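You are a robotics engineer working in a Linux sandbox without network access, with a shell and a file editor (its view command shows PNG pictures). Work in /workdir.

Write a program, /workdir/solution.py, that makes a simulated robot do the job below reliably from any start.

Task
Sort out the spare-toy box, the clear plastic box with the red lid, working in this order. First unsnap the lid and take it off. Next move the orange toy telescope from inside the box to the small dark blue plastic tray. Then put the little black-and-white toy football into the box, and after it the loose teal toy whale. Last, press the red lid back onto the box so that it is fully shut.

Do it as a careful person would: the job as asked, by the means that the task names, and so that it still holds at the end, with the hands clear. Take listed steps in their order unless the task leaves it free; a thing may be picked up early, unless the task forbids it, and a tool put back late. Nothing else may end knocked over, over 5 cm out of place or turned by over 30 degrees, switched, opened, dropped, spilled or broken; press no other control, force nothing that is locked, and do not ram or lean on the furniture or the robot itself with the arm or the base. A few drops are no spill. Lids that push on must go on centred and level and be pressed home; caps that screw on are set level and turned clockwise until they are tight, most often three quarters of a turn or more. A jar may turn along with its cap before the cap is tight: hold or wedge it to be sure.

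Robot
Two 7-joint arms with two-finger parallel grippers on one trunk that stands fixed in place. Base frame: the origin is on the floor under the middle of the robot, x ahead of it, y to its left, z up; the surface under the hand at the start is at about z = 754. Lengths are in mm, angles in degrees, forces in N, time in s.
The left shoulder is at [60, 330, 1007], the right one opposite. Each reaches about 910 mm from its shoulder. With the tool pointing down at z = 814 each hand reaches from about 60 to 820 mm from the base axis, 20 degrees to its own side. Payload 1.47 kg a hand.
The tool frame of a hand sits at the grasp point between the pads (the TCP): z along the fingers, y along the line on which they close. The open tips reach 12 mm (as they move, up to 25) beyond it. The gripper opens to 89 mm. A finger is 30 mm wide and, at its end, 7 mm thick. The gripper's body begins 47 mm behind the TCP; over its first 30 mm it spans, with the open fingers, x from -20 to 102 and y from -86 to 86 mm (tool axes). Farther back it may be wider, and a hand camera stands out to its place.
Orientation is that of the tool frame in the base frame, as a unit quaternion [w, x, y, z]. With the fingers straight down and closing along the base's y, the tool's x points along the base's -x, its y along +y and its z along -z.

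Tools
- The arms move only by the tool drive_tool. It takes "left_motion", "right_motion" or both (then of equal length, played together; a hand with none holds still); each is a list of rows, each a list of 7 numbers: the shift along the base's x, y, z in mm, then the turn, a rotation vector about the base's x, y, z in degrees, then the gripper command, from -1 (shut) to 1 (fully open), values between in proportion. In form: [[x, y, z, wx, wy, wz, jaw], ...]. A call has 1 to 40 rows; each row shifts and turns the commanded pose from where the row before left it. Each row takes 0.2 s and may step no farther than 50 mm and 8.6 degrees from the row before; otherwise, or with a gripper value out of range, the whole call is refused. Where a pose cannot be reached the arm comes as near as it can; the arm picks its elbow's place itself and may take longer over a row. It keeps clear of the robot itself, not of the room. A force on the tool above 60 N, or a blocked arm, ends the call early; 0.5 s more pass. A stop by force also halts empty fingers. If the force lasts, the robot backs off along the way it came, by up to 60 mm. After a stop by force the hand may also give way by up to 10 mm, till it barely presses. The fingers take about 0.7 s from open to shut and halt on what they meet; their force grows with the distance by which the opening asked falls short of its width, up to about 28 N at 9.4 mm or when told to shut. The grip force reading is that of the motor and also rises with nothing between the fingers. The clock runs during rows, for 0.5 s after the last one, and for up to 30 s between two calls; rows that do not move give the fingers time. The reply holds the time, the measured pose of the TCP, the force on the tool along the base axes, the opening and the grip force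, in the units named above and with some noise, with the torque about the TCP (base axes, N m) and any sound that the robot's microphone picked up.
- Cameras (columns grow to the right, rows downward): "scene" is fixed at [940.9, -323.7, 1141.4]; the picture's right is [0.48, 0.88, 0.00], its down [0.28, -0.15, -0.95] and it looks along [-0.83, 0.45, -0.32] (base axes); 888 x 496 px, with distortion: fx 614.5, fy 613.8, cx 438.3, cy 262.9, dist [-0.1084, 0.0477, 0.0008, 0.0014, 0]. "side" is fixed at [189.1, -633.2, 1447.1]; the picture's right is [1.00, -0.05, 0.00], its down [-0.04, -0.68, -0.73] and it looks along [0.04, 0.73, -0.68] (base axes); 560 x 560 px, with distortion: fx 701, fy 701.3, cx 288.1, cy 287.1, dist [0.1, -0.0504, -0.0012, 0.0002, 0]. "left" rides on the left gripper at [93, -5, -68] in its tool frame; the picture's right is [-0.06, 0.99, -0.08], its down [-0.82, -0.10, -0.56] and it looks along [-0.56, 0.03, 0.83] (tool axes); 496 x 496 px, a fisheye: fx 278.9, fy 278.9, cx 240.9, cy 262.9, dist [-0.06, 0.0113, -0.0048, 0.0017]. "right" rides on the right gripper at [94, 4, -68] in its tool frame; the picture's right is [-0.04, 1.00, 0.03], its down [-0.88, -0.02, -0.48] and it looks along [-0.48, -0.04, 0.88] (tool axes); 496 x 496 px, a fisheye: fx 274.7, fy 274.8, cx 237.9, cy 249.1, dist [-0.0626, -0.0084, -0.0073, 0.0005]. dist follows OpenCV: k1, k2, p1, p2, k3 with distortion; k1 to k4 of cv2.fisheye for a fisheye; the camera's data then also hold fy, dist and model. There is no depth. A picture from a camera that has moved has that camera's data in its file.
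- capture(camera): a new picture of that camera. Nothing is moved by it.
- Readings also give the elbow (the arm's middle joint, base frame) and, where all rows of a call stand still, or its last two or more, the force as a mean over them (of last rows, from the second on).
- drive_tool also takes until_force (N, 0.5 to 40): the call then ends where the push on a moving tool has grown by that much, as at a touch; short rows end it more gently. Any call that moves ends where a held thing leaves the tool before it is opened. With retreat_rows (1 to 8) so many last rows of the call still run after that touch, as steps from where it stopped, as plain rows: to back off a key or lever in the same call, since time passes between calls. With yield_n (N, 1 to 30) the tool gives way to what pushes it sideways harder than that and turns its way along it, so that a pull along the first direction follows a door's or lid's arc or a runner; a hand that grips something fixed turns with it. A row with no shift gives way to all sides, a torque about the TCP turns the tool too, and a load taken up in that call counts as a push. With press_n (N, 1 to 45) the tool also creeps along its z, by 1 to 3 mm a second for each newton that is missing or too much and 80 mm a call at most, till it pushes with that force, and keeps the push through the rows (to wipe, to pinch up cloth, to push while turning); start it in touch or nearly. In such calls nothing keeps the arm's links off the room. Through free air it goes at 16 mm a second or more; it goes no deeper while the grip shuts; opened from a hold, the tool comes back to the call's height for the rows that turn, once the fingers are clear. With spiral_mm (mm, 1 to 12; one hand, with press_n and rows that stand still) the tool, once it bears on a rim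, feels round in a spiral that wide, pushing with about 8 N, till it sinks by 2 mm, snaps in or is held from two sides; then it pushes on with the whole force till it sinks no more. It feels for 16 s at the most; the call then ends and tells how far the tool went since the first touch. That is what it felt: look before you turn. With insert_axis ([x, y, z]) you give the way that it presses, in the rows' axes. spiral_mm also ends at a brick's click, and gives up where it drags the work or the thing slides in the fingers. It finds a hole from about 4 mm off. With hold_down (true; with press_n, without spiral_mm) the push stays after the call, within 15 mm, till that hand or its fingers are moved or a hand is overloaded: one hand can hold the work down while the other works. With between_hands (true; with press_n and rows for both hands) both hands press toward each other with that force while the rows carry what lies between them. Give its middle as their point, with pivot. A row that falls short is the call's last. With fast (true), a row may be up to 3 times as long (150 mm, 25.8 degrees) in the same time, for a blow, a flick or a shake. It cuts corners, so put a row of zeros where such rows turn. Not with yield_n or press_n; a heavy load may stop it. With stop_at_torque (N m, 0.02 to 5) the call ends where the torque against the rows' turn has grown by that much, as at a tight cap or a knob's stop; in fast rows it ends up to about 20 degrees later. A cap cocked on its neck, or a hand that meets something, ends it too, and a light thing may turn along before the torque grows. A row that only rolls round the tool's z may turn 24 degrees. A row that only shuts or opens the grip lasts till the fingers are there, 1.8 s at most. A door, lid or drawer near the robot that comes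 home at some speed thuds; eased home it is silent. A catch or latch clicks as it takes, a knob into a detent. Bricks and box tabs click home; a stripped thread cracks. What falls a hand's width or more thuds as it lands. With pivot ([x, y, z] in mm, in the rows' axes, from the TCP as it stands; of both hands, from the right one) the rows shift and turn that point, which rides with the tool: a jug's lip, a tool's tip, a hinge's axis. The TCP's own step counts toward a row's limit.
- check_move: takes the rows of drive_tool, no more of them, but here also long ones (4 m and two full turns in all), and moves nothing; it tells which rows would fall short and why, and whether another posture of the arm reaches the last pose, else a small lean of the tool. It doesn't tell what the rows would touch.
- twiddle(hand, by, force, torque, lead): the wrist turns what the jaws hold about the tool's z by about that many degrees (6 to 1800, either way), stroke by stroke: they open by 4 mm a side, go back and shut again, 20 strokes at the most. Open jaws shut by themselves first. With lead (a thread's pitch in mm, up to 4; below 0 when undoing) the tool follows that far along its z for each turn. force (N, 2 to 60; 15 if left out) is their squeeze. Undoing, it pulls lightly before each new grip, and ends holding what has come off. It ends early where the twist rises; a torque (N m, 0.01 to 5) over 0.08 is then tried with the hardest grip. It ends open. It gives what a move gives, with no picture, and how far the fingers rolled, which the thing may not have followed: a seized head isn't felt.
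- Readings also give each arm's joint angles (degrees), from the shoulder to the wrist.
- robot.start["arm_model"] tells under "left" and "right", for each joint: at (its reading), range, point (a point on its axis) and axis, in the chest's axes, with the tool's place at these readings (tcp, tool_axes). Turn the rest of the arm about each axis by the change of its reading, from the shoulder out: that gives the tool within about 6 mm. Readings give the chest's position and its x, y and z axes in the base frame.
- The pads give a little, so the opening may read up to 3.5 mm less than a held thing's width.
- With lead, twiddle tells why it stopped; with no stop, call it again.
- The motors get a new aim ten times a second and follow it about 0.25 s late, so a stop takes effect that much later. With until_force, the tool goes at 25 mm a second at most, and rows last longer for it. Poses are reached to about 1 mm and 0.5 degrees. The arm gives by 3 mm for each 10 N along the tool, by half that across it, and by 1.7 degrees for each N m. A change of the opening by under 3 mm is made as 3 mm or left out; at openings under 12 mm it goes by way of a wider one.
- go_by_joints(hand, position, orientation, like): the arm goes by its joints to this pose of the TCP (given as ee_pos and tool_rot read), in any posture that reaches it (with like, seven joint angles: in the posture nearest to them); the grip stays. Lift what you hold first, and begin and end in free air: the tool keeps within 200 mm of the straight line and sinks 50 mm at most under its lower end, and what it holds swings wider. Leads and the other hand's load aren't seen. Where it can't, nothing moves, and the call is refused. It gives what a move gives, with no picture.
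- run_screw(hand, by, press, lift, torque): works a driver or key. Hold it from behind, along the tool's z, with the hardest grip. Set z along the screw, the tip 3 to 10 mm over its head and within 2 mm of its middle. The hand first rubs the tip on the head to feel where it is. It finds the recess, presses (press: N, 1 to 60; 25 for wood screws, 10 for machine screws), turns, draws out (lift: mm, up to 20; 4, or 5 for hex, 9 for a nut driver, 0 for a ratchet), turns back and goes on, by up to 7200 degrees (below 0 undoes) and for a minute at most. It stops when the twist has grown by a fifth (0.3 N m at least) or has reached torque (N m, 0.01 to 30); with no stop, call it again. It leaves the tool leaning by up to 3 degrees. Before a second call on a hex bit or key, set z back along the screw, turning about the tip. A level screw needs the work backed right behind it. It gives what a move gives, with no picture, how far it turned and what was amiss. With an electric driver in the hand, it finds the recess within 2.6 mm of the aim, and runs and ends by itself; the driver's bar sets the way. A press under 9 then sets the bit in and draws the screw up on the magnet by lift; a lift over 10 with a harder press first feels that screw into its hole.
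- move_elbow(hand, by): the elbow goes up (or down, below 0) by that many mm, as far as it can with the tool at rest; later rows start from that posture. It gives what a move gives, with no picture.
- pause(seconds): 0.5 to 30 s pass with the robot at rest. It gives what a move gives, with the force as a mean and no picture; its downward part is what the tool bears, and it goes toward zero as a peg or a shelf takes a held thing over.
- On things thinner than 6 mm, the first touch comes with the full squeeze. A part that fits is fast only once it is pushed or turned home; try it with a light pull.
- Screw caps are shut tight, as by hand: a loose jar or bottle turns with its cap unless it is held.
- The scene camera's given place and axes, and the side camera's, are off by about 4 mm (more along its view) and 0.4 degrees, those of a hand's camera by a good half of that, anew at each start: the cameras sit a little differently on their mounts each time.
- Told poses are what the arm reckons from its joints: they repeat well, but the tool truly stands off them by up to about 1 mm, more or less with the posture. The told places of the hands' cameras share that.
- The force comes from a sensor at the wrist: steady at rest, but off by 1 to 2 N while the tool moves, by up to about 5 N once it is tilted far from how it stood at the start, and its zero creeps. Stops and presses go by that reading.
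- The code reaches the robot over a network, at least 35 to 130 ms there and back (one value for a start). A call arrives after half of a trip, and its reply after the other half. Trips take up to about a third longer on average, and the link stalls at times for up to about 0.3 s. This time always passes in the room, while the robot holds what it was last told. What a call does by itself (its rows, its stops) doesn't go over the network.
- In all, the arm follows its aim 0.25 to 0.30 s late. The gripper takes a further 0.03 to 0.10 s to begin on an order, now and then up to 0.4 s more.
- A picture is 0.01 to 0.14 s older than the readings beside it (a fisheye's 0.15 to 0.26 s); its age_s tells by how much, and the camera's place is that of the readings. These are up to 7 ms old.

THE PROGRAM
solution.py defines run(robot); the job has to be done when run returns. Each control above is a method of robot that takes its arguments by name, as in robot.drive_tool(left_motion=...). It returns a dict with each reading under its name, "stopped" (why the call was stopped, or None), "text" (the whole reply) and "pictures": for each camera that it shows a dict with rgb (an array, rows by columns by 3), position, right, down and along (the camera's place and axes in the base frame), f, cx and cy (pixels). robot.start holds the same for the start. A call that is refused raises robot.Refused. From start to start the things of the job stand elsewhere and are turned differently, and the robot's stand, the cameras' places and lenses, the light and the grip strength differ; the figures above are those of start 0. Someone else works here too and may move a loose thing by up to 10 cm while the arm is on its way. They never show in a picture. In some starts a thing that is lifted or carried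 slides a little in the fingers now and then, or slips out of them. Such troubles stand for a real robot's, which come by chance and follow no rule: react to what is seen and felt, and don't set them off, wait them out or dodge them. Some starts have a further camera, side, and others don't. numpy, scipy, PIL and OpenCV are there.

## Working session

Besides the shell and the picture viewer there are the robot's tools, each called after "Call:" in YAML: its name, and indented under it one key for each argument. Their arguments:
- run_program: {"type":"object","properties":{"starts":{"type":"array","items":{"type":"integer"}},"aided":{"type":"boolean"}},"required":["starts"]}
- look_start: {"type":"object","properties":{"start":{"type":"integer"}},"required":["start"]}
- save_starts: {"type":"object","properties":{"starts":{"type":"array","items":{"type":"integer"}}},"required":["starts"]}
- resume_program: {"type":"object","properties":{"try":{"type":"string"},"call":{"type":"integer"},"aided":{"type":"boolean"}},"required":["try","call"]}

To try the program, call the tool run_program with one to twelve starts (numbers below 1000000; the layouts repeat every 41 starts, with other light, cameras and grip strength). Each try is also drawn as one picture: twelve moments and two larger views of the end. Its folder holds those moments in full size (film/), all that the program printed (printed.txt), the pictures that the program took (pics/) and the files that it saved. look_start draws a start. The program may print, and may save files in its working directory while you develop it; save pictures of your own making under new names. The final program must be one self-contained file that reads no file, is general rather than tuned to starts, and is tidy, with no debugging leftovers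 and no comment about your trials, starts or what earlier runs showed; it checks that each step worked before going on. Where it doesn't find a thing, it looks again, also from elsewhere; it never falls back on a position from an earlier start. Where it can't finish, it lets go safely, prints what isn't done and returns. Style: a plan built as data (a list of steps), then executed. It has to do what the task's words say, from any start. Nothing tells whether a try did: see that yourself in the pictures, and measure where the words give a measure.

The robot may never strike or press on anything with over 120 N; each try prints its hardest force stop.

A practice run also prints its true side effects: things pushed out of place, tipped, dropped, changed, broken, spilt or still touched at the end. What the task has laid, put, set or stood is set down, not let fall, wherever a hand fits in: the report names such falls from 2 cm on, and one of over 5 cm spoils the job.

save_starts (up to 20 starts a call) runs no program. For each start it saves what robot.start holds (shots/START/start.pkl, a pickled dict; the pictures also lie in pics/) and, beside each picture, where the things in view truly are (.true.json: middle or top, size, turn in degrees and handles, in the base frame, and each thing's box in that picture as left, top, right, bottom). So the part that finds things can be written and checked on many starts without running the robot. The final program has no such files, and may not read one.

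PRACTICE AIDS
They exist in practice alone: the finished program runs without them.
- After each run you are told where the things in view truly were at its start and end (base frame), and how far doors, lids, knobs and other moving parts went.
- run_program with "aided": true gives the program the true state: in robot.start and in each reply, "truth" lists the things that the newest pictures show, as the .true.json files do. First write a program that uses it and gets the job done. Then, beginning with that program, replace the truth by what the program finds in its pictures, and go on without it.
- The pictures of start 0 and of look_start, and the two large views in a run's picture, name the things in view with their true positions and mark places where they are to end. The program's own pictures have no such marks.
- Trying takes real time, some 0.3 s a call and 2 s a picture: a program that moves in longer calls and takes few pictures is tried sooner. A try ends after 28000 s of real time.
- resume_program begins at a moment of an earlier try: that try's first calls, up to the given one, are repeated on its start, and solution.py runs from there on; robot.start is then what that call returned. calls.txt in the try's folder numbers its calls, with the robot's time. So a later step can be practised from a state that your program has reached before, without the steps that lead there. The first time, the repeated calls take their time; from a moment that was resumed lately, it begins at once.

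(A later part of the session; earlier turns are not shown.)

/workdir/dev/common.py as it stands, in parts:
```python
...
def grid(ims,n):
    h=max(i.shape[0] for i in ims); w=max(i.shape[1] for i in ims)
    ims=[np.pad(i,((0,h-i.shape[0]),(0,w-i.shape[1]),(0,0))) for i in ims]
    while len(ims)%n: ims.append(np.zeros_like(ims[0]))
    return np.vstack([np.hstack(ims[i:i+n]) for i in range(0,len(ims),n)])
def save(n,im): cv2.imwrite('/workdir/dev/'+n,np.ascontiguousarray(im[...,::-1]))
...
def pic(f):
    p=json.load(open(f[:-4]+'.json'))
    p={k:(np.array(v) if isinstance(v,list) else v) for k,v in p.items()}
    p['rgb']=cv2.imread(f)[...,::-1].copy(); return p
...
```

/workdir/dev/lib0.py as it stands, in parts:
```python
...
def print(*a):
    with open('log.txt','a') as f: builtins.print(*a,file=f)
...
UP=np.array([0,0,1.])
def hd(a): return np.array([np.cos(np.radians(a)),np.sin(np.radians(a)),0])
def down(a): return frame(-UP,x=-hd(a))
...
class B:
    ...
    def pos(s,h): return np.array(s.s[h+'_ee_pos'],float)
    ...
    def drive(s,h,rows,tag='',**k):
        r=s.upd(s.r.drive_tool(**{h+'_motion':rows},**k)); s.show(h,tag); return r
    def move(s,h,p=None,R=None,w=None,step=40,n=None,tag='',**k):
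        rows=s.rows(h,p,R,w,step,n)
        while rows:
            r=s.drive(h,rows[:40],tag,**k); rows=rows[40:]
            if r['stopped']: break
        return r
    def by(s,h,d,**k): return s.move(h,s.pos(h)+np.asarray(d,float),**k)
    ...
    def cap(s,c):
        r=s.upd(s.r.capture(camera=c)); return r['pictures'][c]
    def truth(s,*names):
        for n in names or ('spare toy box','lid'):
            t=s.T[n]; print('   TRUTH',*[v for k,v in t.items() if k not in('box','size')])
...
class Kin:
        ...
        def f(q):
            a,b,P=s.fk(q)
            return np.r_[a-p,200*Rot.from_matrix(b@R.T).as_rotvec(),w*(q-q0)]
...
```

View /workdir/runs/006_start6/film.png

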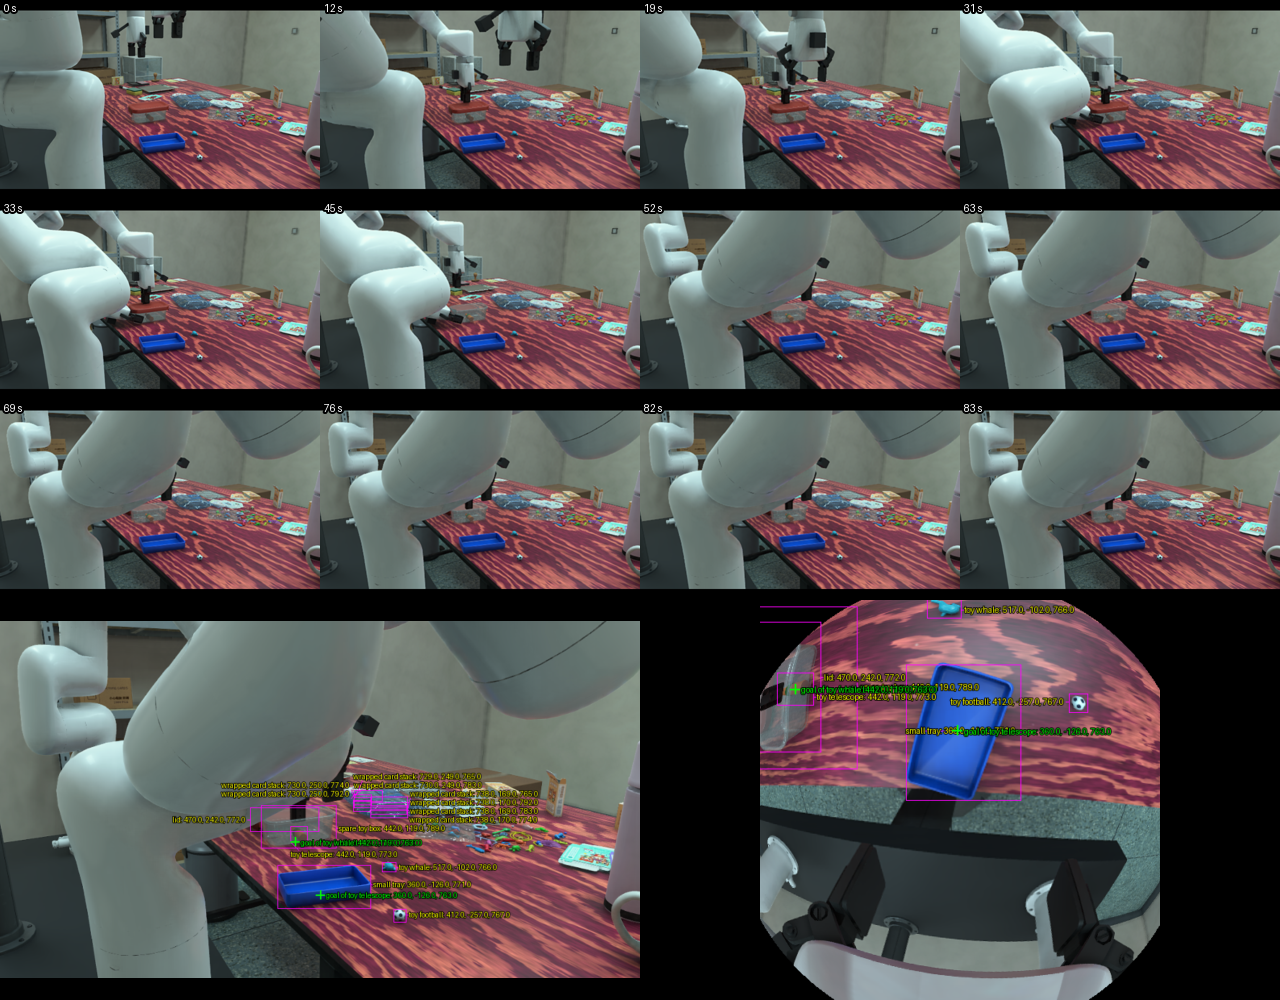

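```bash
cd /workdir/dev; ls ../runs/006*/pics/*.png | xargs -n1 basename | tr '\n' ' '; python3 -c "
from common import *
fs=sorted(glob.glob('../runs/006*/pics/*.png')); fs=[f for f in fs if '000_' not in f and 'scene' not in f]
save('a.png',grid([pic(f)['rgb'] for f in fs[5:11]],3))"; sed -n 24,45p ../runs/006*/calls.txt | tr '\n' ';'
```

```text
002_left.png 004_left.png 007_left.png 009_left.png 014_left.png 022_right.png 025_right.png 027_scene.png 032_left.png 037_left.png 045_left.png 047_left.png 056_left.png 058_left.png 061_scene.png 073_scene.png 24 37.1 s drive_tool;25 39.4 s drive_tool;26 39.5 s capture;27 40.5 s drive_tool;28 41.6 s drive_tool;29 42.7 s drive_tool;30 43.9 s drive_tool;31 44.0 s capture;32 45.1 s drive_tool;33 46.5 s drive_tool;34 47.6 s drive_tool;35 50.0 s drive_tool;36 52.5 s drive_tool;37 52.6 s capture;38 55.0 s drive_tool;39 55.1 s capture;40 56.6 s drive_tool;41 57.7 s drive_tool;42 60.5 s drive_tool;43 61.5 s drive_tool;44 62.6 s drive_tool;45 63.4 s drive_tool;
```

View /workdir/dev/a.png

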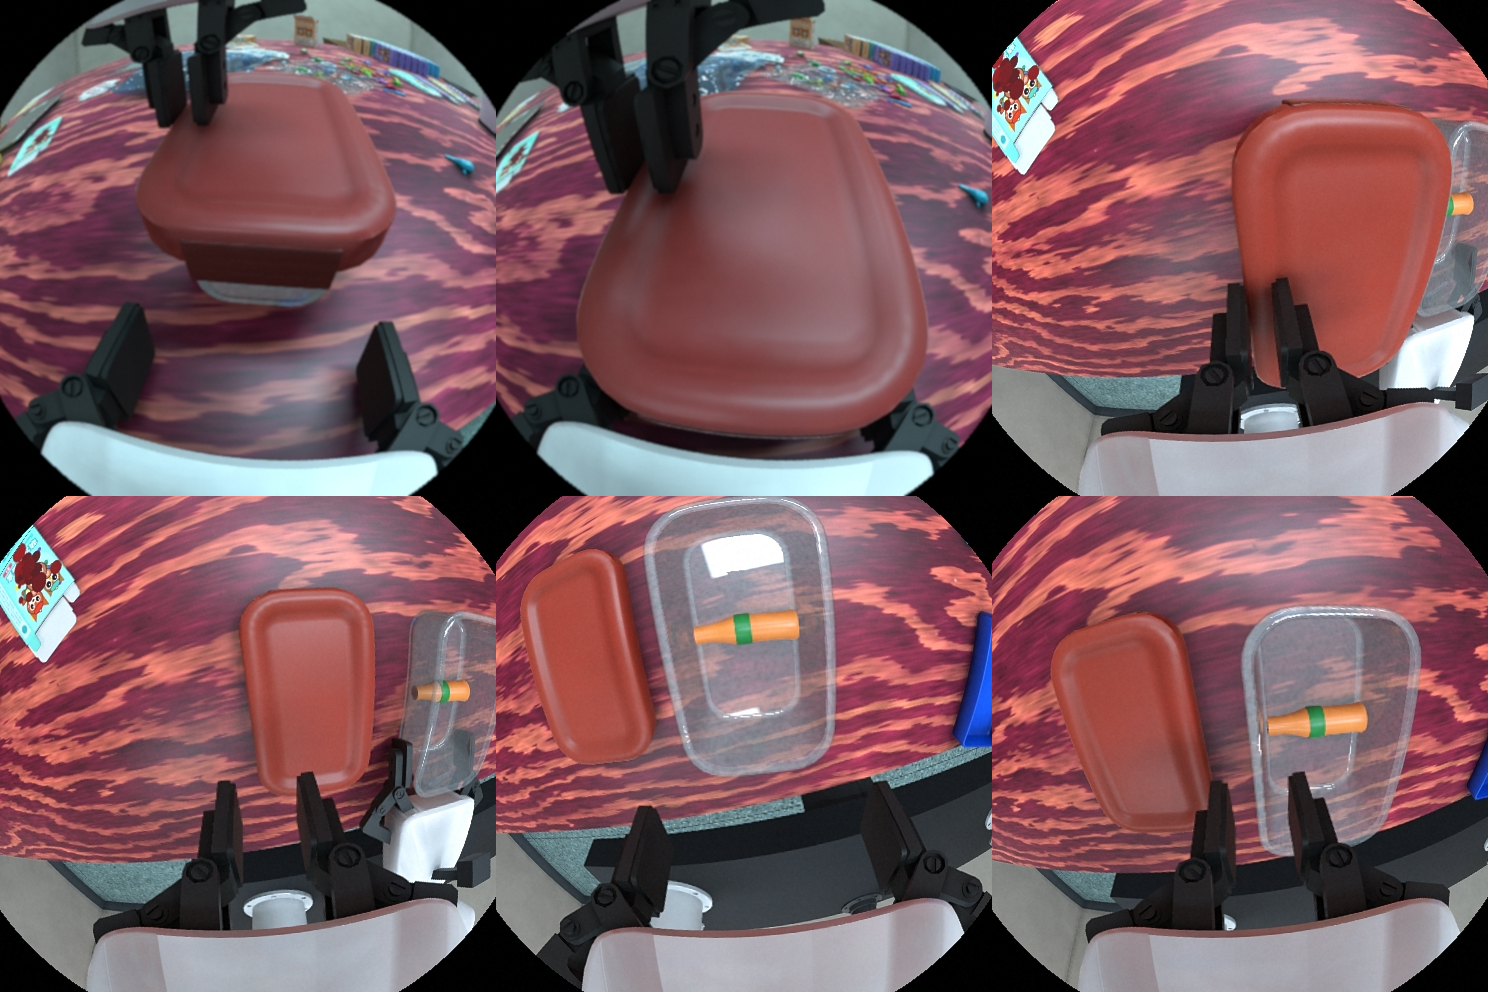

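```bash
cd /workdir/dev; cat > lg <<'E'
#!/bin/bash
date; cat /workdir/runs/$1*/log.txt | sed 's/stopped in row.*as mu.\{0,2\} \(\[\]\)\?/TOUCH/; s/None \[\]//; s/, / /g; s/\.0\b//g'
E
chmod +x lg; cat > e5.py <<'E'
def run(robot):
    b=B(robot); h='left'; a=-7; u=hd(a); v=hd(a+90); c=np.array([442,119,759.]); g=np.array([446.7,161.4,848])
    b.jaw[h]=26/44.5-1
    b.by(h,-UP*20,step=1.5,until_force=2,tag='touch')
    b.move(h,w=0,tag='shut'); b.cap(h); b.truth('lid')
    b.by(h,UP*15); b.cap(h); b.truth('lid')
    b.by(h,UP*65); b.cap(h); b.truth('lid')
    b.move(h,g+UP*30,step=20); b.cap(h); b.truth()
    if b.s['left_gripper_width']<5: return
    b.by(h,-UP*36,step=1.5,until_force=3,tag='on box'); b.cap(h); b.truth()
    b.move(h,w=26); b.cap(h); b.truth()
    b.by(h,UP*15); b.move(h,c+UP*105,w=0)
    b.by(h,-UP*30,step=1.5,until_force=2,tag='touch')
    for i in range(6): b.by(h,-UP*1.5,n=2)
    b.cap(h); b.truth()
E
cat lib0.py e5.py > ../solution.py
```

```text
(no output)
```

Call:
resume_program:
  try: "006_start6"
  call: 41
  aided: true

```text
start 6: the program ran to its end; ended at 66 s after 9 calls; force stops 0; side effects: none; picture: runs/007_start6/film.png
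truly, at the start (base frame, mm): spare toy box middle [442.0, 119.0, 789.0], turned 173.0 degrees; toy telescope middle [442.0, 119.0, 773.0], turned 83.0 degrees; toy tray top [360.0, -126.0, 763.0], turned 166.0 degrees; toy football middle [412.0, -257.0, 767.0], turned -27.0 degrees; spares box top [442.0, 119.0, 763.0], turned 173.0 degrees; toy whale middle [517.0, -102.0, 766.0], turned 149.0 degrees; lid middle [442.0, 119.0, 818.0], turned 173.0 degrees; small tray middle [360.0, -126.0, 771.0], turned 166.0 degrees; ink-stained blank top left dust flap middle [596.0, 405.0, 760.0], turned to -0.0 degrees (shut -30.0, open 110.0); ink-stained blank top lid tab middle [566.0, 437.0, 759.0], turned to 0.0 degrees (shut 0.0, open 90.0); wrapped card stack middle [730.0, 250.0, 792.0], turned 164.0 degrees; wrapped card stack middle [738.0, 170.0, 792.0], turned -107.0 degrees; wrapped card stack middle [730.0, 249.0, 783.0], turned 165.0 degrees; ink-stained blank top lid middle [579.0, 442.0, 759.0], turned to 90.0 degrees (shut 0.0, open 100.0); wrapped card stack middle [738.0, 169.0, 783.0], turned -106.0 degrees; wrapped card stack middle [730.0, 250.0, 774.0], turned 164.0 degrees
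truly, at the end (base frame, mm): spare toy box middle [442.0, 119.0, 789.0], turned 173.0 degrees; toy telescope middle [442.0, 119.0, 773.0], turned 83.0 degrees; toy tray top [360.0, -126.0, 763.0], turned 166.0 degrees; toy football middle [412.0, -257.0, 767.0], turned -27.0 degrees; spares box top [442.0, 119.0, 763.0], turned 173.0 degrees; toy whale middle [517.0, -102.0, 766.0], turned 149.0 degrees; lid middle [459.0, 241.0, 772.0], turned 172.0 degrees; small tray middle [360.0, -126.0, 771.0], turned 166.0 degrees; wrapped card stack middle [738.0, 170.0, 792.0], turned -107.0 degrees; wrapped card stack middle [738.0, 169.0, 783.0], turned -106.0 degrees; wrapped card stack middle [730.0, 250.0, 792.0], turned 164.0 degrees; wrapped card stack middle [738.0, 170.0, 774.0], turned -107.0 degrees; ink-stained blank top left dust flap middle [596.0, 405.0, 760.0], turned to -0.0 degrees (shut -30.0, open 110.0); wrapped card stack middle [730.0, 249.0, 783.0], turned 165.0 degrees; wrapped card stack middle [738.0, 169.0, 765.0], turned -106.0 degrees; wrapped card stack middle [730.0, 250.0, 774.0], turned 164.0 degrees
truly, parts that move: ink-stained blank top left dust flap turns from -30 (shut) to 110 (open) degrees: -0 at the start, -0 to -0 on the way, -0 at the end; ink-stained blank top lid tab turns from 0 (shut) to 90 (open) degrees: 0 at the start, 0 to 0 on the way, 0 at the end; ink-stained blank top lid turns from 0 (shut) to 100 (open) degrees: 90 at the start, 90 to 90 on the way, 90 at the end; ink-stained blank top right dust flap turns from -30 (shut) to 110 (open) degrees: 0 at the start, 0 to 0 on the way, 0 at the end; ink-stained blank barcode panel turns from 1 (shut) to 179 (open) degrees: 3 at the start, 3 to 3 on the way, 3 at the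 end; ink-stained blank front panel turns from 1 (shut) to 179 (open) degrees: 3 at the start, 3 to 3 on the way, 3 at the end; ink-stained blank side panel turns from 3 (shut) to 90 (open) degrees: 3 at the start, 3 to 3 on the way, 3 at the end
```

```bash
cd /workdir/dev; ./lg 007
```

```text
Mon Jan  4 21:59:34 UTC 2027
touch left 60.5 p [461.5 284.1 802.4] F [-0.1 0 0.3] T [0.01 0 0.01] w 25.5 g 0 TOUCH
shut left 61.5 p [461.9 283.8 804] F [-0.3 -0.7 2.9] T [-0.19 0.23 0.05] w 12 g 19.8 
   TRUTH lid [457 242 773] 173 4 [758 787]
 left 62.5 p [462 284.5 816.9] F [-0.1 0 -0.6] T [0.02 -0.03 -0.01] w 12 g 20 
   TRUTH lid [457 243 784] 173 5 [768 800]
 left 63.3 p [461.8 283.7 826.7] F [-0.3 -0.3 -0.6] T [0.05 -0.04 0] w 0 g 16.9 stopped in row 1 (left hand): the held thing left the tool; the comman []
   TRUTH lid [459 241 772] 172 3 [759 786]
 left 65.5 p [445.7 160.9 877.7] F [-0.3 -0.2 -0.1] T [0.03 -0.06 -0.01] w 0 g 16.2 
   TRUTH spare toy box [442 119 789] 173 0 [759 819]
   TRUTH lid [459 241 772] 172 3 [759 786]
```

```bash
cd /workdir/dev; cat > e6.py <<'E'
def run(robot):
    b=B(robot); h='left'; a=-6.5; u=hd(a); v=hd(a+90); c=np.array([457,243,759.])
    b.jaw[h]=26/44.5-1
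    b.by(h,UP*10,w=0)
    for du,dv in [(50,22),(50,-22),(0,0),(-50,-22),(-50,22)]:
        b.move(h,c+UP*55+u*du+v*dv,down(a+180))
        b.by(h,-UP*25,step=1.5,until_force=1.5,tag=f'PROBE {du} {dv}')
        b.move(h,c+UP*56+u*du+v*dv)
    b.move(h,c+UP*80+u*115,w=89); b.by(h,-UP*60); b.cap(h)
    b.by(h,UP*70); b.move(h,c+UP*90+v*75,down(a+270)); b.by(h,-UP*70); b.cap(h); b.cap('side'); b.truth('lid')
    b.by(h,UP*70); b.move(h,c+UP*110,down(a+180));b.move(h,c+UP*110,down(a+90));b.move(h,c+UP*90-u*110,down(a+10));b.by(h,-UP*70); b.cap(h)
E
cat lib0.py e6.py > ../solution.py
```

```text
(no output)
```

Call:
resume_program:
  try: "006_start6"
  call: 41
  aided: true

```text
start 6: the program ran to its end; ended at 100 s after 30 calls; force stops 0; side effects: the hand isn't clear of spares box/cap; picture: runs/008_start6/film.png
truly, at the start (base frame, mm): spare toy box middle [442.0, 119.0, 789.0], turned 173.0 degrees; toy telescope middle [442.0, 119.0, 773.0], turned 83.0 degrees; toy tray top [360.0, -126.0, 763.0], turned 166.0 degrees; toy football middle [412.0, -257.0, 767.0], turned -27.0 degrees; spares box top [442.0, 119.0, 763.0], turned 173.0 degrees; toy whale middle [517.0, -102.0, 766.0], turned 149.0 degrees; lid middle [442.0, 119.0, 818.0], turned 173.0 degrees; small tray middle [360.0, -126.0, 771.0], turned 166.0 degrees; ink-stained blank top left dust flap middle [596.0, 405.0, 760.0], turned to -0.0 degrees (shut -30.0, open 110.0); ink-stained blank top lid tab middle [566.0, 437.0, 759.0], turned to 0.0 degrees (shut 0.0, open 90.0); wrapped card stack middle [730.0, 250.0, 792.0], turned 164.0 degrees; wrapped card stack middle [738.0, 170.0, 792.0], turned -107.0 degrees; wrapped card stack middle [730.0, 249.0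, 783.0], turned 165.0 degrees; ink-stained blank top lid middle [579.0, 442.0, 759.0], turned to 90.0 degrees (shut 0.0, open 100.0); wrapped card stack middle [738.0, 169.0, 783.0], turned -106.0 degrees; wrapped card stack middle [730.0, 250.0, 774.0], turned 164.0 degrees
truly, at the end (base frame, mm): spare toy box middle [442.0, 119.0, 789.0], turned 173.0 degrees; toy telescope middle [442.0, 119.0, 773.0], turned 83.0 degrees; toy tray top [360.0, -126.0, 763.0], turned 166.0 degrees; toy football middle [412.0, -257.0, 767.0], turned -27.0 degrees; spares box top [442.0, 119.0, 763.0], turned 173.0 degrees; toy whale middle [517.0, -102.0, 766.0], turned 149.0 degrees; lid middle [459.0, 242.0, 772.0], turned 174.0 degrees; small tray middle [360.0, -126.0, 771.0], turned 166.0 degrees; ink-stained blank top lid tab middle [566.0, 437.0, 759.0], turned to 0.0 degrees (shut 0.0, open 90.0); ink-stained blank top left dust flap middle [596.0, 405.0, 760.0], turned to -0.0 degrees (shut -30.0, open 110.0); ink-stained blank top lid middle [579.0, 442.0, 759.0], turned to 90.0 degrees (shut 0.0, open 100.0); ink-stained blank top right dust flap middle [573.0, 463.0, 760.0], turned to 0.0 degrees (shut -30.0, open 110.0); ink-stained blank barcode panel middle [643.0, 424.0, 760.0], turned to 3.0 degrees (shut 1.0, open 179.0); ink-stained blank front panel middle [635.0, 444.0, 761.0], turned to 3.0 degrees (shut 1.0, open 179.0); ink-stained blank side panel middle [620.0, 482.0, 760.0], turned to 3.0 degrees (shut 3.0, open 90.0); wrapped card stack middle [729.0, 249.0, 765.0], turned 165.0 degrees
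truly, parts that move: ink-stained blank top left dust flap turns from -30 (shut) to 110 (open) degrees: -0 at the start, -0 to -0 on the way, -0 at the end; ink-stained blank top lid tab turns from 0 (shut) to 90 (open) degrees: 0 at the start, 0 to 0 on the way, 0 at the end; ink-stained blank top lid turns from 0 (shut) to 100 (open) degrees: 90 at the start, 90 to 90 on the way, 90 at the end; ink-stained blank top right dust flap turns from -30 (shut) to 110 (open) degrees: 0 at the start, 0 to 0 on the way, 0 at the end; ink-stained blank barcode panel turns from 1 (shut) to 179 (open) degrees: 3 at the start, 3 to 3 on the way, 3 at the end; ink-stained blank front panel turns from 1 (shut) to 179 (open) degrees: 3 at the start, 3 to 3 on the way, 3 at the end; ink-stained blank side panel turns from 3 (shut) to 90 (open) degrees: 3 at the start, 3 to 3 on the way, 3 at the end; ink-stained blank bottom flap turns from 0 (shut) to 100 (open) degrees: 90 at the start, 90 to 90 on the way, 90 at the end
```

```bash
cd /workdir/dev; ./lg 008 | grep -E "UTC|PROBE|TRUTH"; python3 -c "
from common import *
fs=sorted(glob.glob('../runs/008*/pics/*.png'))+sorted(glob.glob('../runs/007*/pics/*.png')); fs=[f for f in fs if '000_' not in f and 'left' in f]
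print([f[8:] for f in fs])
fs=[f for f in fs if '008_s' in f][-3:]+[f for f in fs if '007_s' in f][-4:-2]+['../runs/006_start6/pics/032_left.png']
save('a.png',grid([pic(f)['rgb'] for f in fs],3))"
```

```text
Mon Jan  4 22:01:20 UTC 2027
PROBE 50 22 left 62.4 p [509.8 259 800.4] F [-0.3 -0.3 0.2] T [0.02 -0.04 0] w 0 g 16.4 TOUCH
PROBE 50 -22 left 67.3 p [504.2 215.4 799.3] F [-0.1 -0.2 -0.1] T [0.02 -0.01 0] w 0 g 16.3 TOUCH
PROBE 0 0 left 71.9 p [457 241.9 801.7] F [-0.3 -0.3 0.3] T [0.05 -0.05 0.01] w 0 g 14.1 TOUCH
PROBE -50 -22 left 75.8 p [405 226.6 808.2] F [-0.3 -0.1 0.1] T [0.03 -0.05 0] w 0 g 16.7 TOUCH
PROBE -50 22 left 79.5 p [410 270.3 808.7] F [-0.1 -0.1 0] T [0.03 -0.02 0.01] w 0 g 16.1 TOUCH
   TRUTH lid [459 242 772] 174 3 [759 786]
['008_start6/pics/075_left.png', '008_start6/pics/080_left.png', '008_start6/pics/089_left.png', '007_start6/pics/055_left.png', '007_start6/pics/057_left.png', '007_start6/pics/059_left.png', '007_start6/pics/061_left.png']
```

View /workdir/dev/a.png

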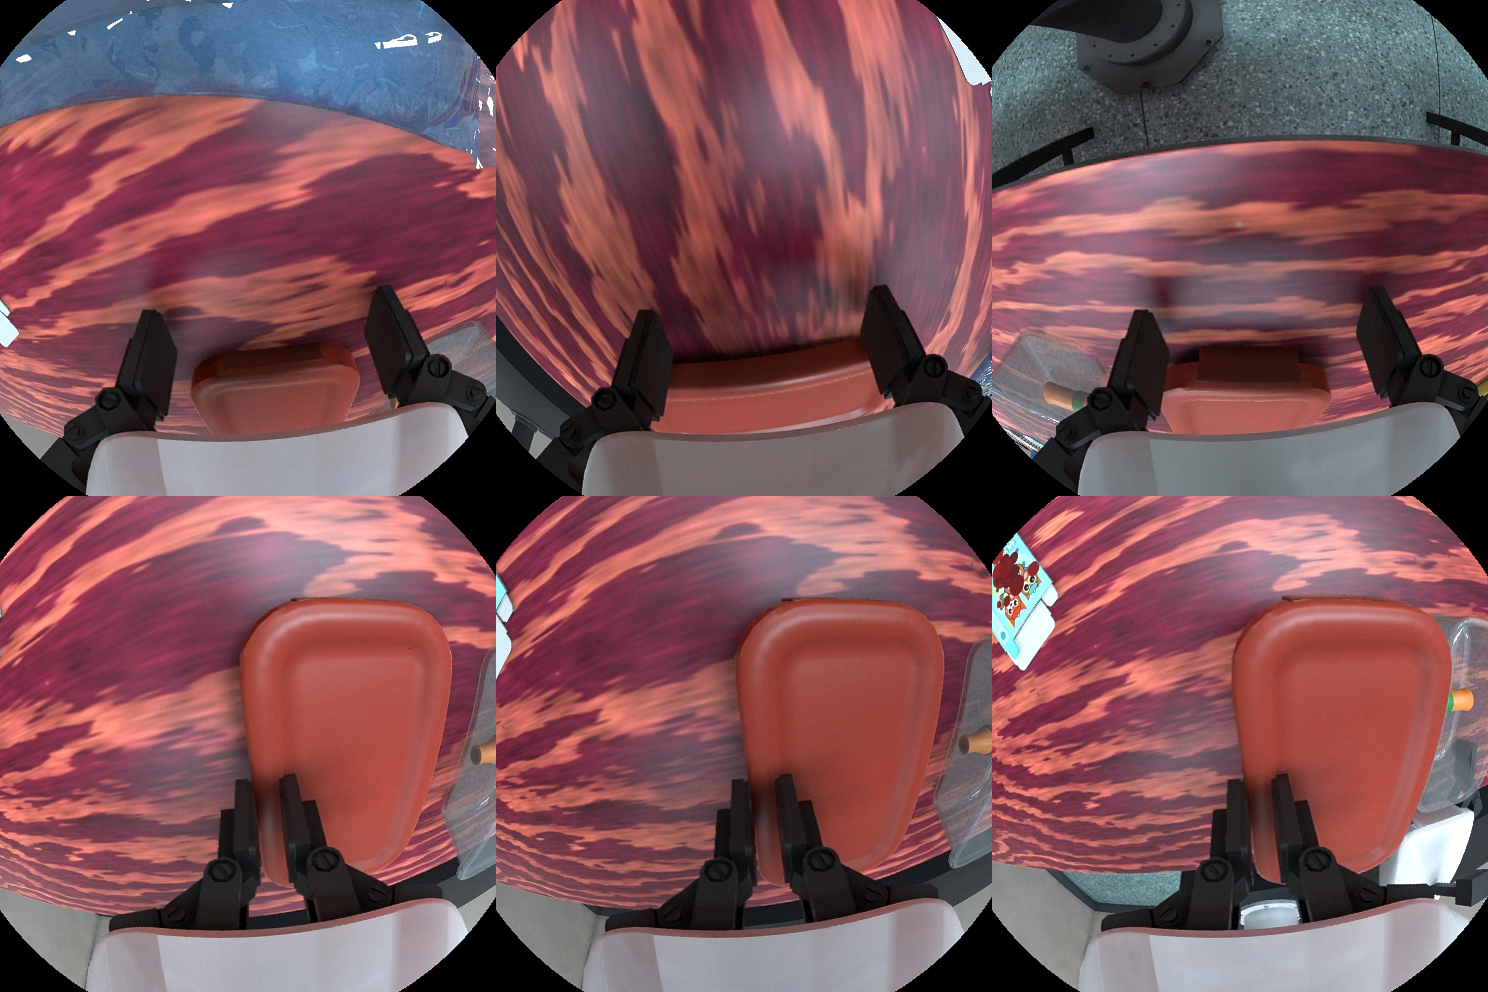

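```bash
cd /workdir/dev; cat > e7.py <<'E'
def run(robot):
    b=B(robot); h='left'; a=-7; u=hd(a); v=hd(a+90); c=np.array([442,119,759.]); g=np.array([446.7,161.4,848])
    b.jaw[h]=26/44.5-1
    tilt=Rot.from_rotvec(v*np.radians(3.3)).as_matrix()
    b.move(h,b.pos(h)+u*1.5,tilt@down(a+180),w=21)
    b.by(h,-UP*20,step=1.5,until_force=2,tag='touch')
    b.by(h,-UP*.7)
    b.move(h,w=0,tag='shut'); b.cap(h); b.truth('lid')
    b.by(h,UP*15); b.move(h,b.pos(h)+UP*65,down(a+180)); b.cap(h); b.truth('lid')
    b.move(h,g+UP*30,step=40); b.cap(h); b.truth()
    if b.s['left_gripper_width']<5: return
    d=np.array(b.T['spare toy box']['centre'])-b.T['lid']['centre']; d[2]=-10
    b.by(h,d)
    b.by(h,-UP*26,step=1.5,until_force=3,tag='on box'); b.cap(h); b.truth()
    b.move(h,w=26); b.cap(h); b.truth()
    b.by(h,UP*15); b.move(h,c+UP*105,w=0)
    b.by(h,-UP*30,step=1.5,until_force=2,tag='touch')
    for i in range(6): b.by(h,-UP*1.5,n=2)
    b.cap(h); b.truth()
E
cat lib0.py e7.py > ../solution.py
```

```text
(no output)
```

Call:
resume_program:
  try: "006_start6"
  call: 41
  aided: true

```text
start 6: the program ran to its end; ended at 84 s after 25 calls; force stops 0; side effects: spares box/cap is still touched; picture: runs/009_start6/film.png
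truly, at the start (base frame, mm): spare toy box middle [442.0, 119.0, 789.0], turned 173.0 degrees; toy telescope middle [442.0, 119.0, 773.0], turned 83.0 degrees; toy tray top [360.0, -126.0, 763.0], turned 166.0 degrees; toy football middle [412.0, -257.0, 767.0], turned -27.0 degrees; spares box top [442.0, 119.0, 763.0], turned 173.0 degrees; toy whale middle [517.0, -102.0, 766.0], turned 149.0 degrees; lid middle [442.0, 119.0, 818.0], turned 173.0 degrees; small tray middle [360.0, -126.0, 771.0], turned 166.0 degrees; ink-stained blank top left dust flap middle [596.0, 405.0, 760.0], turned to -0.0 degrees (shut -30.0, open 110.0); ink-stained blank top lid tab middle [566.0, 437.0, 759.0], turned to 0.0 degrees (shut 0.0, open 90.0); wrapped card stack middle [730.0, 250.0, 792.0], turned 164.0 degrees; wrapped card stack middle [738.0, 170.0, 792.0], turned -107.0 degrees; wrapped card stack middle [730.0, 249.0, 783.0], turned 165.0 degrees; ink-stained blank top lid middle [579.0, 442.0, 759.0], turned to 90.0 degrees (shut 0.0, open 100.0); wrapped card stack middle [738.0, 169.0, 783.0], turned -106.0 degrees; wrapped card stack middle [730.0, 250.0, 774.0], turned 164.0 degrees
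truly, at the end (base frame, mm): spare toy box middle [442.0, 119.0, 789.0], turned 173.0 degrees; toy telescope middle [443.0, 118.0, 773.0], turned 83.0 degrees; toy tray top [360.0, -126.0, 763.0], turned 166.0 degrees; toy football middle [412.0, -257.0, 767.0], turned -27.0 degrees; spares box top [442.0, 119.0, 763.0], turned 173.0 degrees; toy whale middle [517.0, -102.0, 766.0], turned 149.0 degrees; lid middle [443.0, 118.0, 819.0], turned 173.0 degrees; small tray middle [360.0, -126.0, 771.0], turned 166.0 degrees; wrapped card stack middle [738.0, 170.0, 792.0], turned -107.0 degrees; wrapped card stack middle [738.0, 169.0, 783.0], turned -106.0 degrees; wrapped card stack middle [738.0, 170.0, 774.0], turned -107.0 degrees; wrapped card stack middle [738.0, 169.0, 765.0], turned -106.0 degrees; wrapped card stack middle [730.0, 250.0, 792.0], turned 164.0 degrees; wrapped card stack middle [730.0, 249.0, 783.0], turned 165.0 degrees; wrapped card stack middle [730.0, 250.0, 774.0], turned 164.0 degrees; wrapped card stack middle [729.0, 249.0, 765.0], turned 165.0 degrees
truly, parts that move: ink-stained blank top left dust flap turns from -30 (shut) to 110 (open) degrees: -0 at the start, -0 to -0 on the way, -0 at the end; ink-stained blank top lid tab turns from 0 (shut) to 90 (open) degrees: 0 at the start, 0 to 0 on the way, 0 at the end; ink-stained blank top lid turns from 0 (shut) to 100 (open) degrees: 90 at the start, 90 to 90 on the way, 90 at the end; ink-stained blank top right dust flap turns from -30 (shut) to 110 (open) degrees: 0 at the start, 0 to 0 on the way, 0 at the end; ink-stained blank barcode panel turns from 1 (shut) to 179 (open) degrees: 3 at the start, 3 to 3 on the way, 3 at the end; ink-stained blank front panel turns from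 1 (shut) to 179 (open) degrees: 3 at the start, 3 to 3 on the way, 3 at the end; ink-stained blank side panel turns from 3 (shut) to 90 (open) degrees: 3 at the start, 3 to 3 on the way, 3 at the end
```

```bash
cd /workdir/dev; ./lg 009
```

```text
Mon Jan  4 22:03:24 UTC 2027
 left 58.5 p [463.2 284 814.5] F [-0.3 0.1 0] T [0.01 -0.04 0.01] w 20.7 g 0.1 
touch left 61.4 p [463.7 284.1 801.6] F [-0.4 -0.1 0.6] T [0.02 -0.05 -0.01] w 20.7 g 0 TOUCH
 left 62.2 p [463.9 284.2 801.4] F [-0.4 0.1 2.1] T [0.01 -0.02 -0.02] w 20.7 g 0 
shut left 63.2 p [464.1 283.9 801.4] F [-0.3 -0.5 2.1] T [-0.06 -0.2 -0.03] w 12 g 20.7 
   TRUTH lid [456 242 773] 173 4 [758 787]
 left 64.2 p [462.6 284 815.3] F [-0.4 -0.3 -0.5] T [0.05 -0.06 0] w 12 g 19.4 
 left 65.3 p [463.1 283.8 881.3] F [-0.2 -0.2 -0.7] T [0.05 -0.04 0.01] w 12 g 19.9 
   TRUTH lid [458 242 852] 173 1 [843 862]
 left 66.8 p [447.2 161.1 877.6] F [-0.1 -0.2 -0.5] T [0.04 -0.02 0.01] w 12 g 19.5 
   TRUTH spare toy box [442 119 789] 173 0 [759 819]
   TRUTH lid [441 119 849] 173 1 [839 858]
 left 67.8 p [448.1 161.8 868] F [-0.1 -0.1 -0.6] T [0.04 -0.02 0] w 12 g 20.3 
on box left 70.7 p [447.4 161.8 854.8] F [-0.2 -0.1 -0.1] T [0.02 -0.06 0] w 12 g 20.3 TOUCH
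   TRUTH spare toy box [442 119 789] 173 0 [759 819]
   TRUTH lid [442 119 826] 173 1 [816 836]
 left 71.9 p [447.4 161.7 855.6] F [-0.1 -0.1 0] T [0.02 -0.02 0] w 26 g 0 
   TRUTH spare toy box [442 119 789] 173 0 [759 819]
   TRUTH lid [442 119 819] 173 0 [811 828]
 left 72.8 p [447.9 161.3 869.8] F [-0.3 -0.2 -0.1] T [0.02 -0.05 0.01] w 26 g 0 
 left 73.9 p [441.9 118.9 863.6] F [-0.2 -0.1 0.1] T [0.01 -0.04 0.01] w 0 g 15.1 
touch left 77.2 p [442.5 119.1 847.9] F [-0.2 -0.1 0.5] T [0.02 -0.01 0.01] w 0 g 14.2 TOUCH
 left 78.2 p [442.9 118.8 847.8] F [-0.8 0.3 3.8] T [0.04 0.02 0.01] w 0 g 14.4 
 left 79.2 p [442.9 118.7 847.7] F [-0.6 0.3 5.6] T [0.04 0.03 0.01] w 0 g 14.8 
 left 80.3 p [443 118.7 847.6] F [-2.4 1.5 10.1] T [0.07 0.08 0.01] w 0 g 14.4 
 left 81.3 p [443.1 118.6 847.5] F [-3.3 2 12.3] T [0.08 0.09 0.01] w 0 g 13.8 
 left 82.4 p [443.3 118.5 847.4] F [-5.1 3.2 16.8] T [0.1 0.15 0.01] w 0 g 13.7 
 left 83.4 p [443.6 118.5 847.3] F [-5.9 3.7 18.8] T [0.11 0.17 0.02] w 0 g 13.7 
   TRUTH spare toy box [442 119 789] 173 0 [759 819]
   TRUTH lid [443 118 819] 173 0 [811 828]
```

```bash
cd /workdir/dev; python3 - <<'E'
s=open('e7.py').read()
i=s.index("    b.by(h,-UP*26")
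s=s[:i]+'''    p0=b.pos(h)-UP*5
    for du,dv in [(0,0),(0,1.5),(0,-1.5),(0,3),(0,-3),(2,0),(-2,0),(4,0),(-4,0),(0,0)]:
        b.move(h,p0+u*du+v*dv+UP*6); b.cap(h); b.truth()
        b.by(h,-UP*25,step=1.5,until_force=6,tag=f'ON {du} {dv}'); b.cap(h); b.truth()
        b.by(h,UP*(p0[2]+6-b.pos(h)[2]),n=3)
        if b.s['left_gripper_width']<5: return
    b.by(h,-UP*25,step=1.5,until_force=6,tag=f'ON')
    b.move(h,w=26); b.cap(h); b.truth()
    b.by(h,UP*15); b.move(h,c+UP*100,w=0)
    b.by(h,-UP*30,step=1.5,until_force=2,tag='touch')
    for f in (20,25,30,35,40,45):
        b.move(h,n=5,press_n=f,tag=f'PRESS {f}')
    b.cap(h); b.truth()
'''
open('e8.py','w').write(s)
E
cat lib0.py e8.py > ../solution.py
```

```text
(no output)
```

Call:
resume_program:
  try: "006_start6"
  call: 41
  aided: true

```text
start 6: the program ran to its end; ended at 138 s after 74 calls; force stops 0; side effects: spares box/cap is still touched; picture: runs/010_start6/film.png
truly, at the start (base frame, mm): spare toy box middle [442.0, 119.0, 789.0], turned 173.0 degrees; toy telescope middle [442.0, 119.0, 773.0], turned 83.0 degrees; toy tray top [360.0, -126.0, 763.0], turned 166.0 degrees; toy football middle [412.0, -257.0, 767.0], turned -27.0 degrees; spares box top [442.0, 119.0, 763.0], turned 173.0 degrees; toy whale middle [517.0, -102.0, 766.0], turned 149.0 degrees; lid middle [442.0, 119.0, 818.0], turned 173.0 degrees; small tray middle [360.0, -126.0, 771.0], turned 166.0 degrees; ink-stained blank top left dust flap middle [596.0, 405.0, 760.0], turned to -0.0 degrees (shut -30.0, open 110.0); ink-stained blank top lid tab middle [566.0, 437.0, 759.0], turned to 0.0 degrees (shut 0.0, open 90.0); wrapped card stack middle [730.0, 250.0, 792.0], turned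 164.0 degrees; wrapped card stack middle [738.0, 170.0, 792.0], turned -107.0 degrees; wrapped card stack middle [730.0, 249.0, 783.0], turned 165.0 degrees; ink-stained blank top lid middle [579.0, 442.0, 759.0], turned to 90.0 degrees (shut 0.0, open 100.0); wrapped card stack middle [738.0, 169.0, 783.0], turned -106.0 degrees; wrapped card stack middle [730.0, 250.0, 774.0], turned 164.0 degrees
truly, at the end (base frame, mm): spare toy box middle [445.0, 119.0, 789.0], turned 174.0 degrees; toy telescope middle [446.0, 119.0, 773.0], turned 84.0 degrees; toy tray top [360.0, -126.0, 763.0], turned 166.0 degrees; toy football middle [412.0, -257.0, 767.0], turned -27.0 degrees; spares box top [445.0, 119.0, 763.0], turned 174.0 degrees; toy whale middle [517.0, -102.0, 766.0], turned 149.0 degrees; lid middle [445.0, 119.0, 818.0], turned 174.0 degrees; small tray middle [360.0, -126.0, 771.0], turned 166.0 degrees; wrapped card stack middle [738.0, 170.0, 792.0], turned -107.0 degrees; wrapped card stack middle [738.0, 169.0, 783.0], turned -106.0 degrees; wrapped card stack middle [738.0, 170.0, 774.0], turned -107.0 degrees; wrapped card stack middle [738.0, 169.0, 765.0], turned -106.0 degrees; wrapped card stack middle [730.0, 250.0, 792.0], turned 164.0 degrees; wrapped card stack middle [730.0, 249.0, 783.0], turned 165.0 degrees; wrapped card stack middle [730.0, 250.0, 774.0], turned 164.0 degrees; wrapped card stack middle [729.0, 249.0, 765.0], turned 165.0 degrees
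truly, parts that move: ink-stained blank top left dust flap turns from -30 (shut) to 110 (open) degrees: -0 at the start, -0 to -0 on the way, -0 at the end; ink-stained blank top lid tab turns from 0 (shut) to 90 (open) degrees: 0 at the start, 0 to 0 on the way, 0 at the end; ink-stained blank top lid turns from 0 (shut) to 100 (open) degrees: 90 at the start, 90 to 90 on the way, 90 at the end; ink-stained blank top right dust flap turns from -30 (shut) to 110 (open) degrees: 0 at the start, 0 to 0 on the way, 0 at the end; ink-stained blank barcode panel turns from 1 (shut) to 179 (open) degrees: 3 at the start, 3 to 3 on the way, 3 at the end; ink-stained blank front panel turns from 1 (shut) to 179 (open) degrees: 3 at the start, 3 to 3 on the way, 3 at the end; ink-stained blank side panel turns from 3 (shut) to 90 (open) degrees: 3 at the start, 3 to 3 on the way, 3 at the end
```

```bash
cd /workdir/dev; ./lg 010 | sed '2,12d; s/TRUTH//; s/spare toy //; s/ g [0-9.]*//' | grep -v '^ left.*w 12 *$'
```

```text
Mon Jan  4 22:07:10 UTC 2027
    box [442 119 789] 173 0 [759 819]
    lid [442 120 839] 173 1 [830 849]
ON 0 0 left 72.5 p [448.7 161.9 849.1] F [-0.2 -0.4 0.7] T [0.05 -0.04 0] w 12 TOUCH
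    box [442 118 790] 173 2 [759 822]
    lid [443 119 822] 173 3 [809 834]
    box [442 119 789] 173 0 [759 819]
    lid [442 121 841] 173 3 [829 853]
ON 0 1.5 left 78.8 p [448.5 163.5 849.8] F [0.2 0 0.9] T [-0.05 0.09 0.01] w 12 TOUCH
    box [442 119 789] 173 0 [759 819]
    lid [443 121 824] 173 5 [810 839]
    box [442 120 789] 173 0 [759 819]
    lid [442 117 843] 173 5 [829 856]
ON 0 -1.5 left 83.8 p [448.5 160.2 858.2] F [-0.3 0.2 0.7] T [0.01 -0.06 -0.02] w 12 TOUCH
    box [442 120 789] 173 0 [759 819]
    lid [443 117 832] 173 4 [819 844]
    box [442 120 789] 173 0 [759 819]
    lid [442 122 843] 173 4 [829 856]
ON 0 3 left 90 p [448.3 164.3 849.1] F [-0.4 -0.2 0.5] T [-0.03 0.04 0.01] w 12 TOUCH
    box [442 120 789] 174 0 [759 819]
    lid [442 121 823] 173 6 [808 839]
    box [442 121 789] 174 0 [759 819]
    lid [443 117 842] 173 5 [828 856]
ON 0 -3 left 94.3 p [448.4 159.5 863.5] F [-0.4 0.1 -0.4] T [-0.01 -0.05 0.01] w 12 TOUCH
    box [442 121 789] 174 0 [759 819]
    lid [443 117 837] 173 5 [822 852]
    box [442 121 789] 174 0 [759 819]
    lid [445 119 842] 173 5 [828 857]
ON 2 0 left 98.6 p [450.5 161.4 863.5] F [-0.4 0.2 1.4] T [0.02 0.13 -0.03] w 12 TOUCH
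    box [442 121 789] 174 0 [759 819]
    lid [444 119 837] 173 5 [823 852]
    box [442 121 789] 174 0 [759 819]
    lid [440 119 842] 173 5 [828 856]
ON -2 0 left 103.5 p [447.2 161.5 858.7] F [-0.6 0 1.4] T [0.03 -0.07 0.01] w 12 TOUCH
    box [442 121 789] 174 0 [759 819]
    lid [441 119 832] 173 4 [819 845]
    box [442 121 789] 174 0 [759 819]
    lid [446 119 843] 173 4 [829 856]
ON 4 0 left 107.8 p [451.4 161.6 863.8] F [0.2 0.4 1.9] T [0.01 0.14 -0.03] w 12 TOUCH
    box [442 121 789] 174 0 [759 820]
    lid [445 119 837] 173 5 [823 852]
    box [442 121 789] 174 0 [759 819]
    lid [438 119 842] 173 4 [828 856]
ON -4 0 left 112.8 p [444.8 162.1 858.5] F [0.1 -0.1 0.6] T [0.01 -0.13 -0.01] w 12 TOUCH
    box [442 121 789] 174 0 [759 819]
    lid [439 120 832] 173 4 [819 845]
    box [442 121 789] 174 0 [759 819]
    lid [442 119 842] 173 4 [829 855]
ON 0 0 left 117.8 p [447.9 161.5 858.4] F [-0.1 0 0.3] T [0 -0.08 0] w 12 TOUCH
    box [442 121 789] 174 0 [759 819]
    lid [443 119 831] 173 4 [819 844]
ON left 121.9 p [448.6 161.8 858.4] F [-0.2 -0.1 0.4] T [0 -0.07 0] w 12 TOUCH
 left 123 p [447.6 161.3 858.2] F [-0.3 0.1 -0.1] T [-0.01 -0.04 0.01] w 26.3 
    box [442 121 789] 173 0 [759 819]
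    lid [442 121 819] 174 0 [811 828]
 left 123.9 p [447.7 162.5 873] F [-0.2 0 -0.1] T [-0.01 -0.04 0] w 26 
 left 125 p [442 118.4 859.2] F [-0.1 0.2 -0.1] T [-0.02 -0.02 0] w 0 
touch left 127.5 p [442.1 118 847.8] F [-0.1 0.1 0.3] T [-0.02 -0.03 0.02] w 0 TOUCH
PRESS 20 left 129.2 p [442.8 117.6 847.2] F [-6.7 4.3 20.3] T [0.07 0.21 -0.08] w 0 
PRESS 25 left 130.8 p [443.3 117.3 847.1] F [-8.5 5.2 24.6] T [0.13 0.26 -0.05] w 0 
PRESS 30 left 132.4 p [444 116.8 847] F [-9.1 5.5 29.4] T [0.13 0.31 -0.02] w 0 
PRESS 35 left 134.1 p [444.3 116.8 845.9] F [-11.5 5.4 34.1] T [0.1 0.4 0.02] w 0 None ['heard: snap']
PRESS 40 left 135.7 p [444.8 116.2 845.9] F [-11.5 7 39.4] T [0.16 0.45 -0.02] w 0 
PRESS 45 left 137.4 p [445.2 115.9 845.7] F [-12.8 7.9 45.2] T [0.19 0.54 -0.02] w 0 
    box [445 119 789] 174 0 [759 819]
    lid [445 119 818] 174 0 [810 827]
```

```bash
cd /workdir/dev; python3 - <<'E'
s=open('e7.py').read()
i=s.index("    b.by(h,-UP*26")
s=s[:i]+'''    for du,dv,da in [(-2,2,0),(2.5,-2,0),(-1,-2,2),(0,0,-2)]:
        b.cap(h); c=np.array(b.T['spare toy box']['centre']); d=c-b.T['lid']['centre']; d[2]=0; c[2]=759; a=b.T['spare toy box']['yaw']-180
        print('CASE',du,dv,da)
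        b.move(h,b.pos(h)+d+u*(du-.75*da)+v*dv,down(a+180+da))
        b.by(h,-UP*25,step=1.5,until_force=1.2,tag=f'ON'); b.cap(h); b.truth()
        b.move(h,w=22); b.by(h,UP*15); b.cap(h); b.truth()
        b.move(h,c+UP*108,w=0)
        b.by(h,-UP*30,step=1.5,until_force=1.5,tag='touch')
        pts=[np.zeros(3)]+[hd(a+180+45*k)*min(1.5+.5*k,3.5) for k in range(14)]+[np.zeros(3)]
        b.drive(h,[[*map(float,d),0,0,0,-1] for d in np.diff(pts,axis=0)],press_n=3,tag='RUB'); b.cap(h); b.truth()
        b.by(h,UP*15); c=np.array(b.T['lid']['centre']); c[2]=759; a=b.T['lid']['yaw']-180
        b.move(h,c+UP*103+v*43,down(a+180),w=21)
        b.by(h,-UP*30,step=1.5,until_force=1.5,tag='touch'); b.move(h,w=0); b.by(h,UP*23,n=4)
        if b.s['left_gripper_width']<5: return
'''
open('e9.py','w').write(s)
E
cat lib0.py e9.py > ../solution.py
```

```text
(no output)
```

Call:
resume_program:
  try: "006_start6"
  call: 41
  aided: true

```text
start 6: the program ran to its end; ended at 149 s after 75 calls; force stops 0; side effects: spares box/cap is still touched; picture: runs/011_start6/film.png
truly, at the start (base frame, mm): spare toy box middle [442.0, 119.0, 789.0], turned 173.0 degrees; toy telescope middle [442.0, 119.0, 773.0], turned 83.0 degrees; toy tray top [360.0, -126.0, 763.0], turned 166.0 degrees; toy football middle [412.0, -257.0, 767.0], turned -27.0 degrees; spares box top [442.0, 119.0, 763.0], turned 173.0 degrees; toy whale middle [517.0, -102.0, 766.0], turned 149.0 degrees; lid middle [442.0, 119.0, 818.0], turned 173.0 degrees; small tray middle [360.0, -126.0, 771.0], turned 166.0 degrees; ink-stained blank top left dust flap middle [596.0, 405.0, 760.0], turned to -0.0 degrees (shut -30.0, open 110.0); ink-stained blank top lid tab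 middle [566.0, 437.0, 759.0], turned to 0.0 degrees (shut 0.0, open 90.0); wrapped card stack middle [730.0, 250.0, 792.0], turned 164.0 degrees; wrapped card stack middle [738.0, 170.0, 792.0], turned -107.0 degrees; wrapped card stack middle [730.0, 249.0, 783.0], turned 165.0 degrees; ink-stained blank top lid middle [579.0, 442.0, 759.0], turned to 90.0 degrees (shut 0.0, open 100.0); wrapped card stack middle [738.0, 169.0, 783.0], turned -106.0 degrees; wrapped card stack middle [730.0, 250.0, 774.0], turned 164.0 degrees
truly, at the end (base frame, mm): spare toy box middle [448.0, 118.0, 789.0], turned 173.0 degrees; toy telescope middle [448.0, 119.0, 773.0], turned 83.0 degrees; toy tray top [360.0, -126.0, 763.0], turned 166.0 degrees; toy football middle [412.0, -257.0, 767.0], turned -27.0 degrees; spares box top [448.0, 118.0, 763.0], turned 173.0 degrees; toy whale middle [517.0, -102.0, 766.0], turned 149.0 degrees; lid middle [448.0, 119.0, 843.0], turned 173.0 degrees; small tray middle [360.0, -126.0, 771.0], turned 166.0 degrees; wrapped card stack middle [738.0, 170.0, 792.0], turned -107.0 degrees; wrapped card stack middle [738.0, 169.0, 783.0], turned -106.0 degrees; wrapped card stack middle [738.0, 170.0, 774.0], turned -107.0 degrees; wrapped card stack middle [730.0, 250.0, 792.0], turned 164.0 degrees; wrapped card stack middle [730.0, 249.0, 783.0], turned 165.0 degrees; wrapped card stack middle [738.0, 169.0, 765.0], turned -106.0 degrees; ink-stained blank top left dust flap middle [596.0, 405.0, 760.0], turned to -0.0 degrees (shut -30.0, open 110.0); wrapped card stack middle [730.0, 250.0, 774.0], turned 164.0 degrees
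truly, parts that move: ink-stained blank top left dust flap turns from -30 (shut) to 110 (open) degrees: -0 at the start, -0 to -0 on the way, -0 at the end; ink-stained blank top lid tab turns from 0 (shut) to 90 (open) degrees: 0 at the start, 0 to 0 on the way, 0 at the end; ink-stained blank top lid turns from 0 (shut) to 100 (open) degrees: 90 at the start, 90 to 90 on the way, 90 at the end; ink-stained blank top right dust flap turns from -30 (shut) to 110 (open) degrees: 0 at the start, 0 to 0 on the way, 0 at the end; ink-stained blank barcode panel turns from 1 (shut) to 179 (open) degrees: 3 at the start, 3 to 3 on the way, 3 at the end; ink-stained blank front panel turns from 1 (shut) to 179 (open) degrees: 3 at the start, 3 to 3 on the way, 3 at the end; ink-stained blank side panel turns from 3 (shut) to 90 (open) degrees: 3 at the start, 3 to 3 on the way, 3 at the end
```

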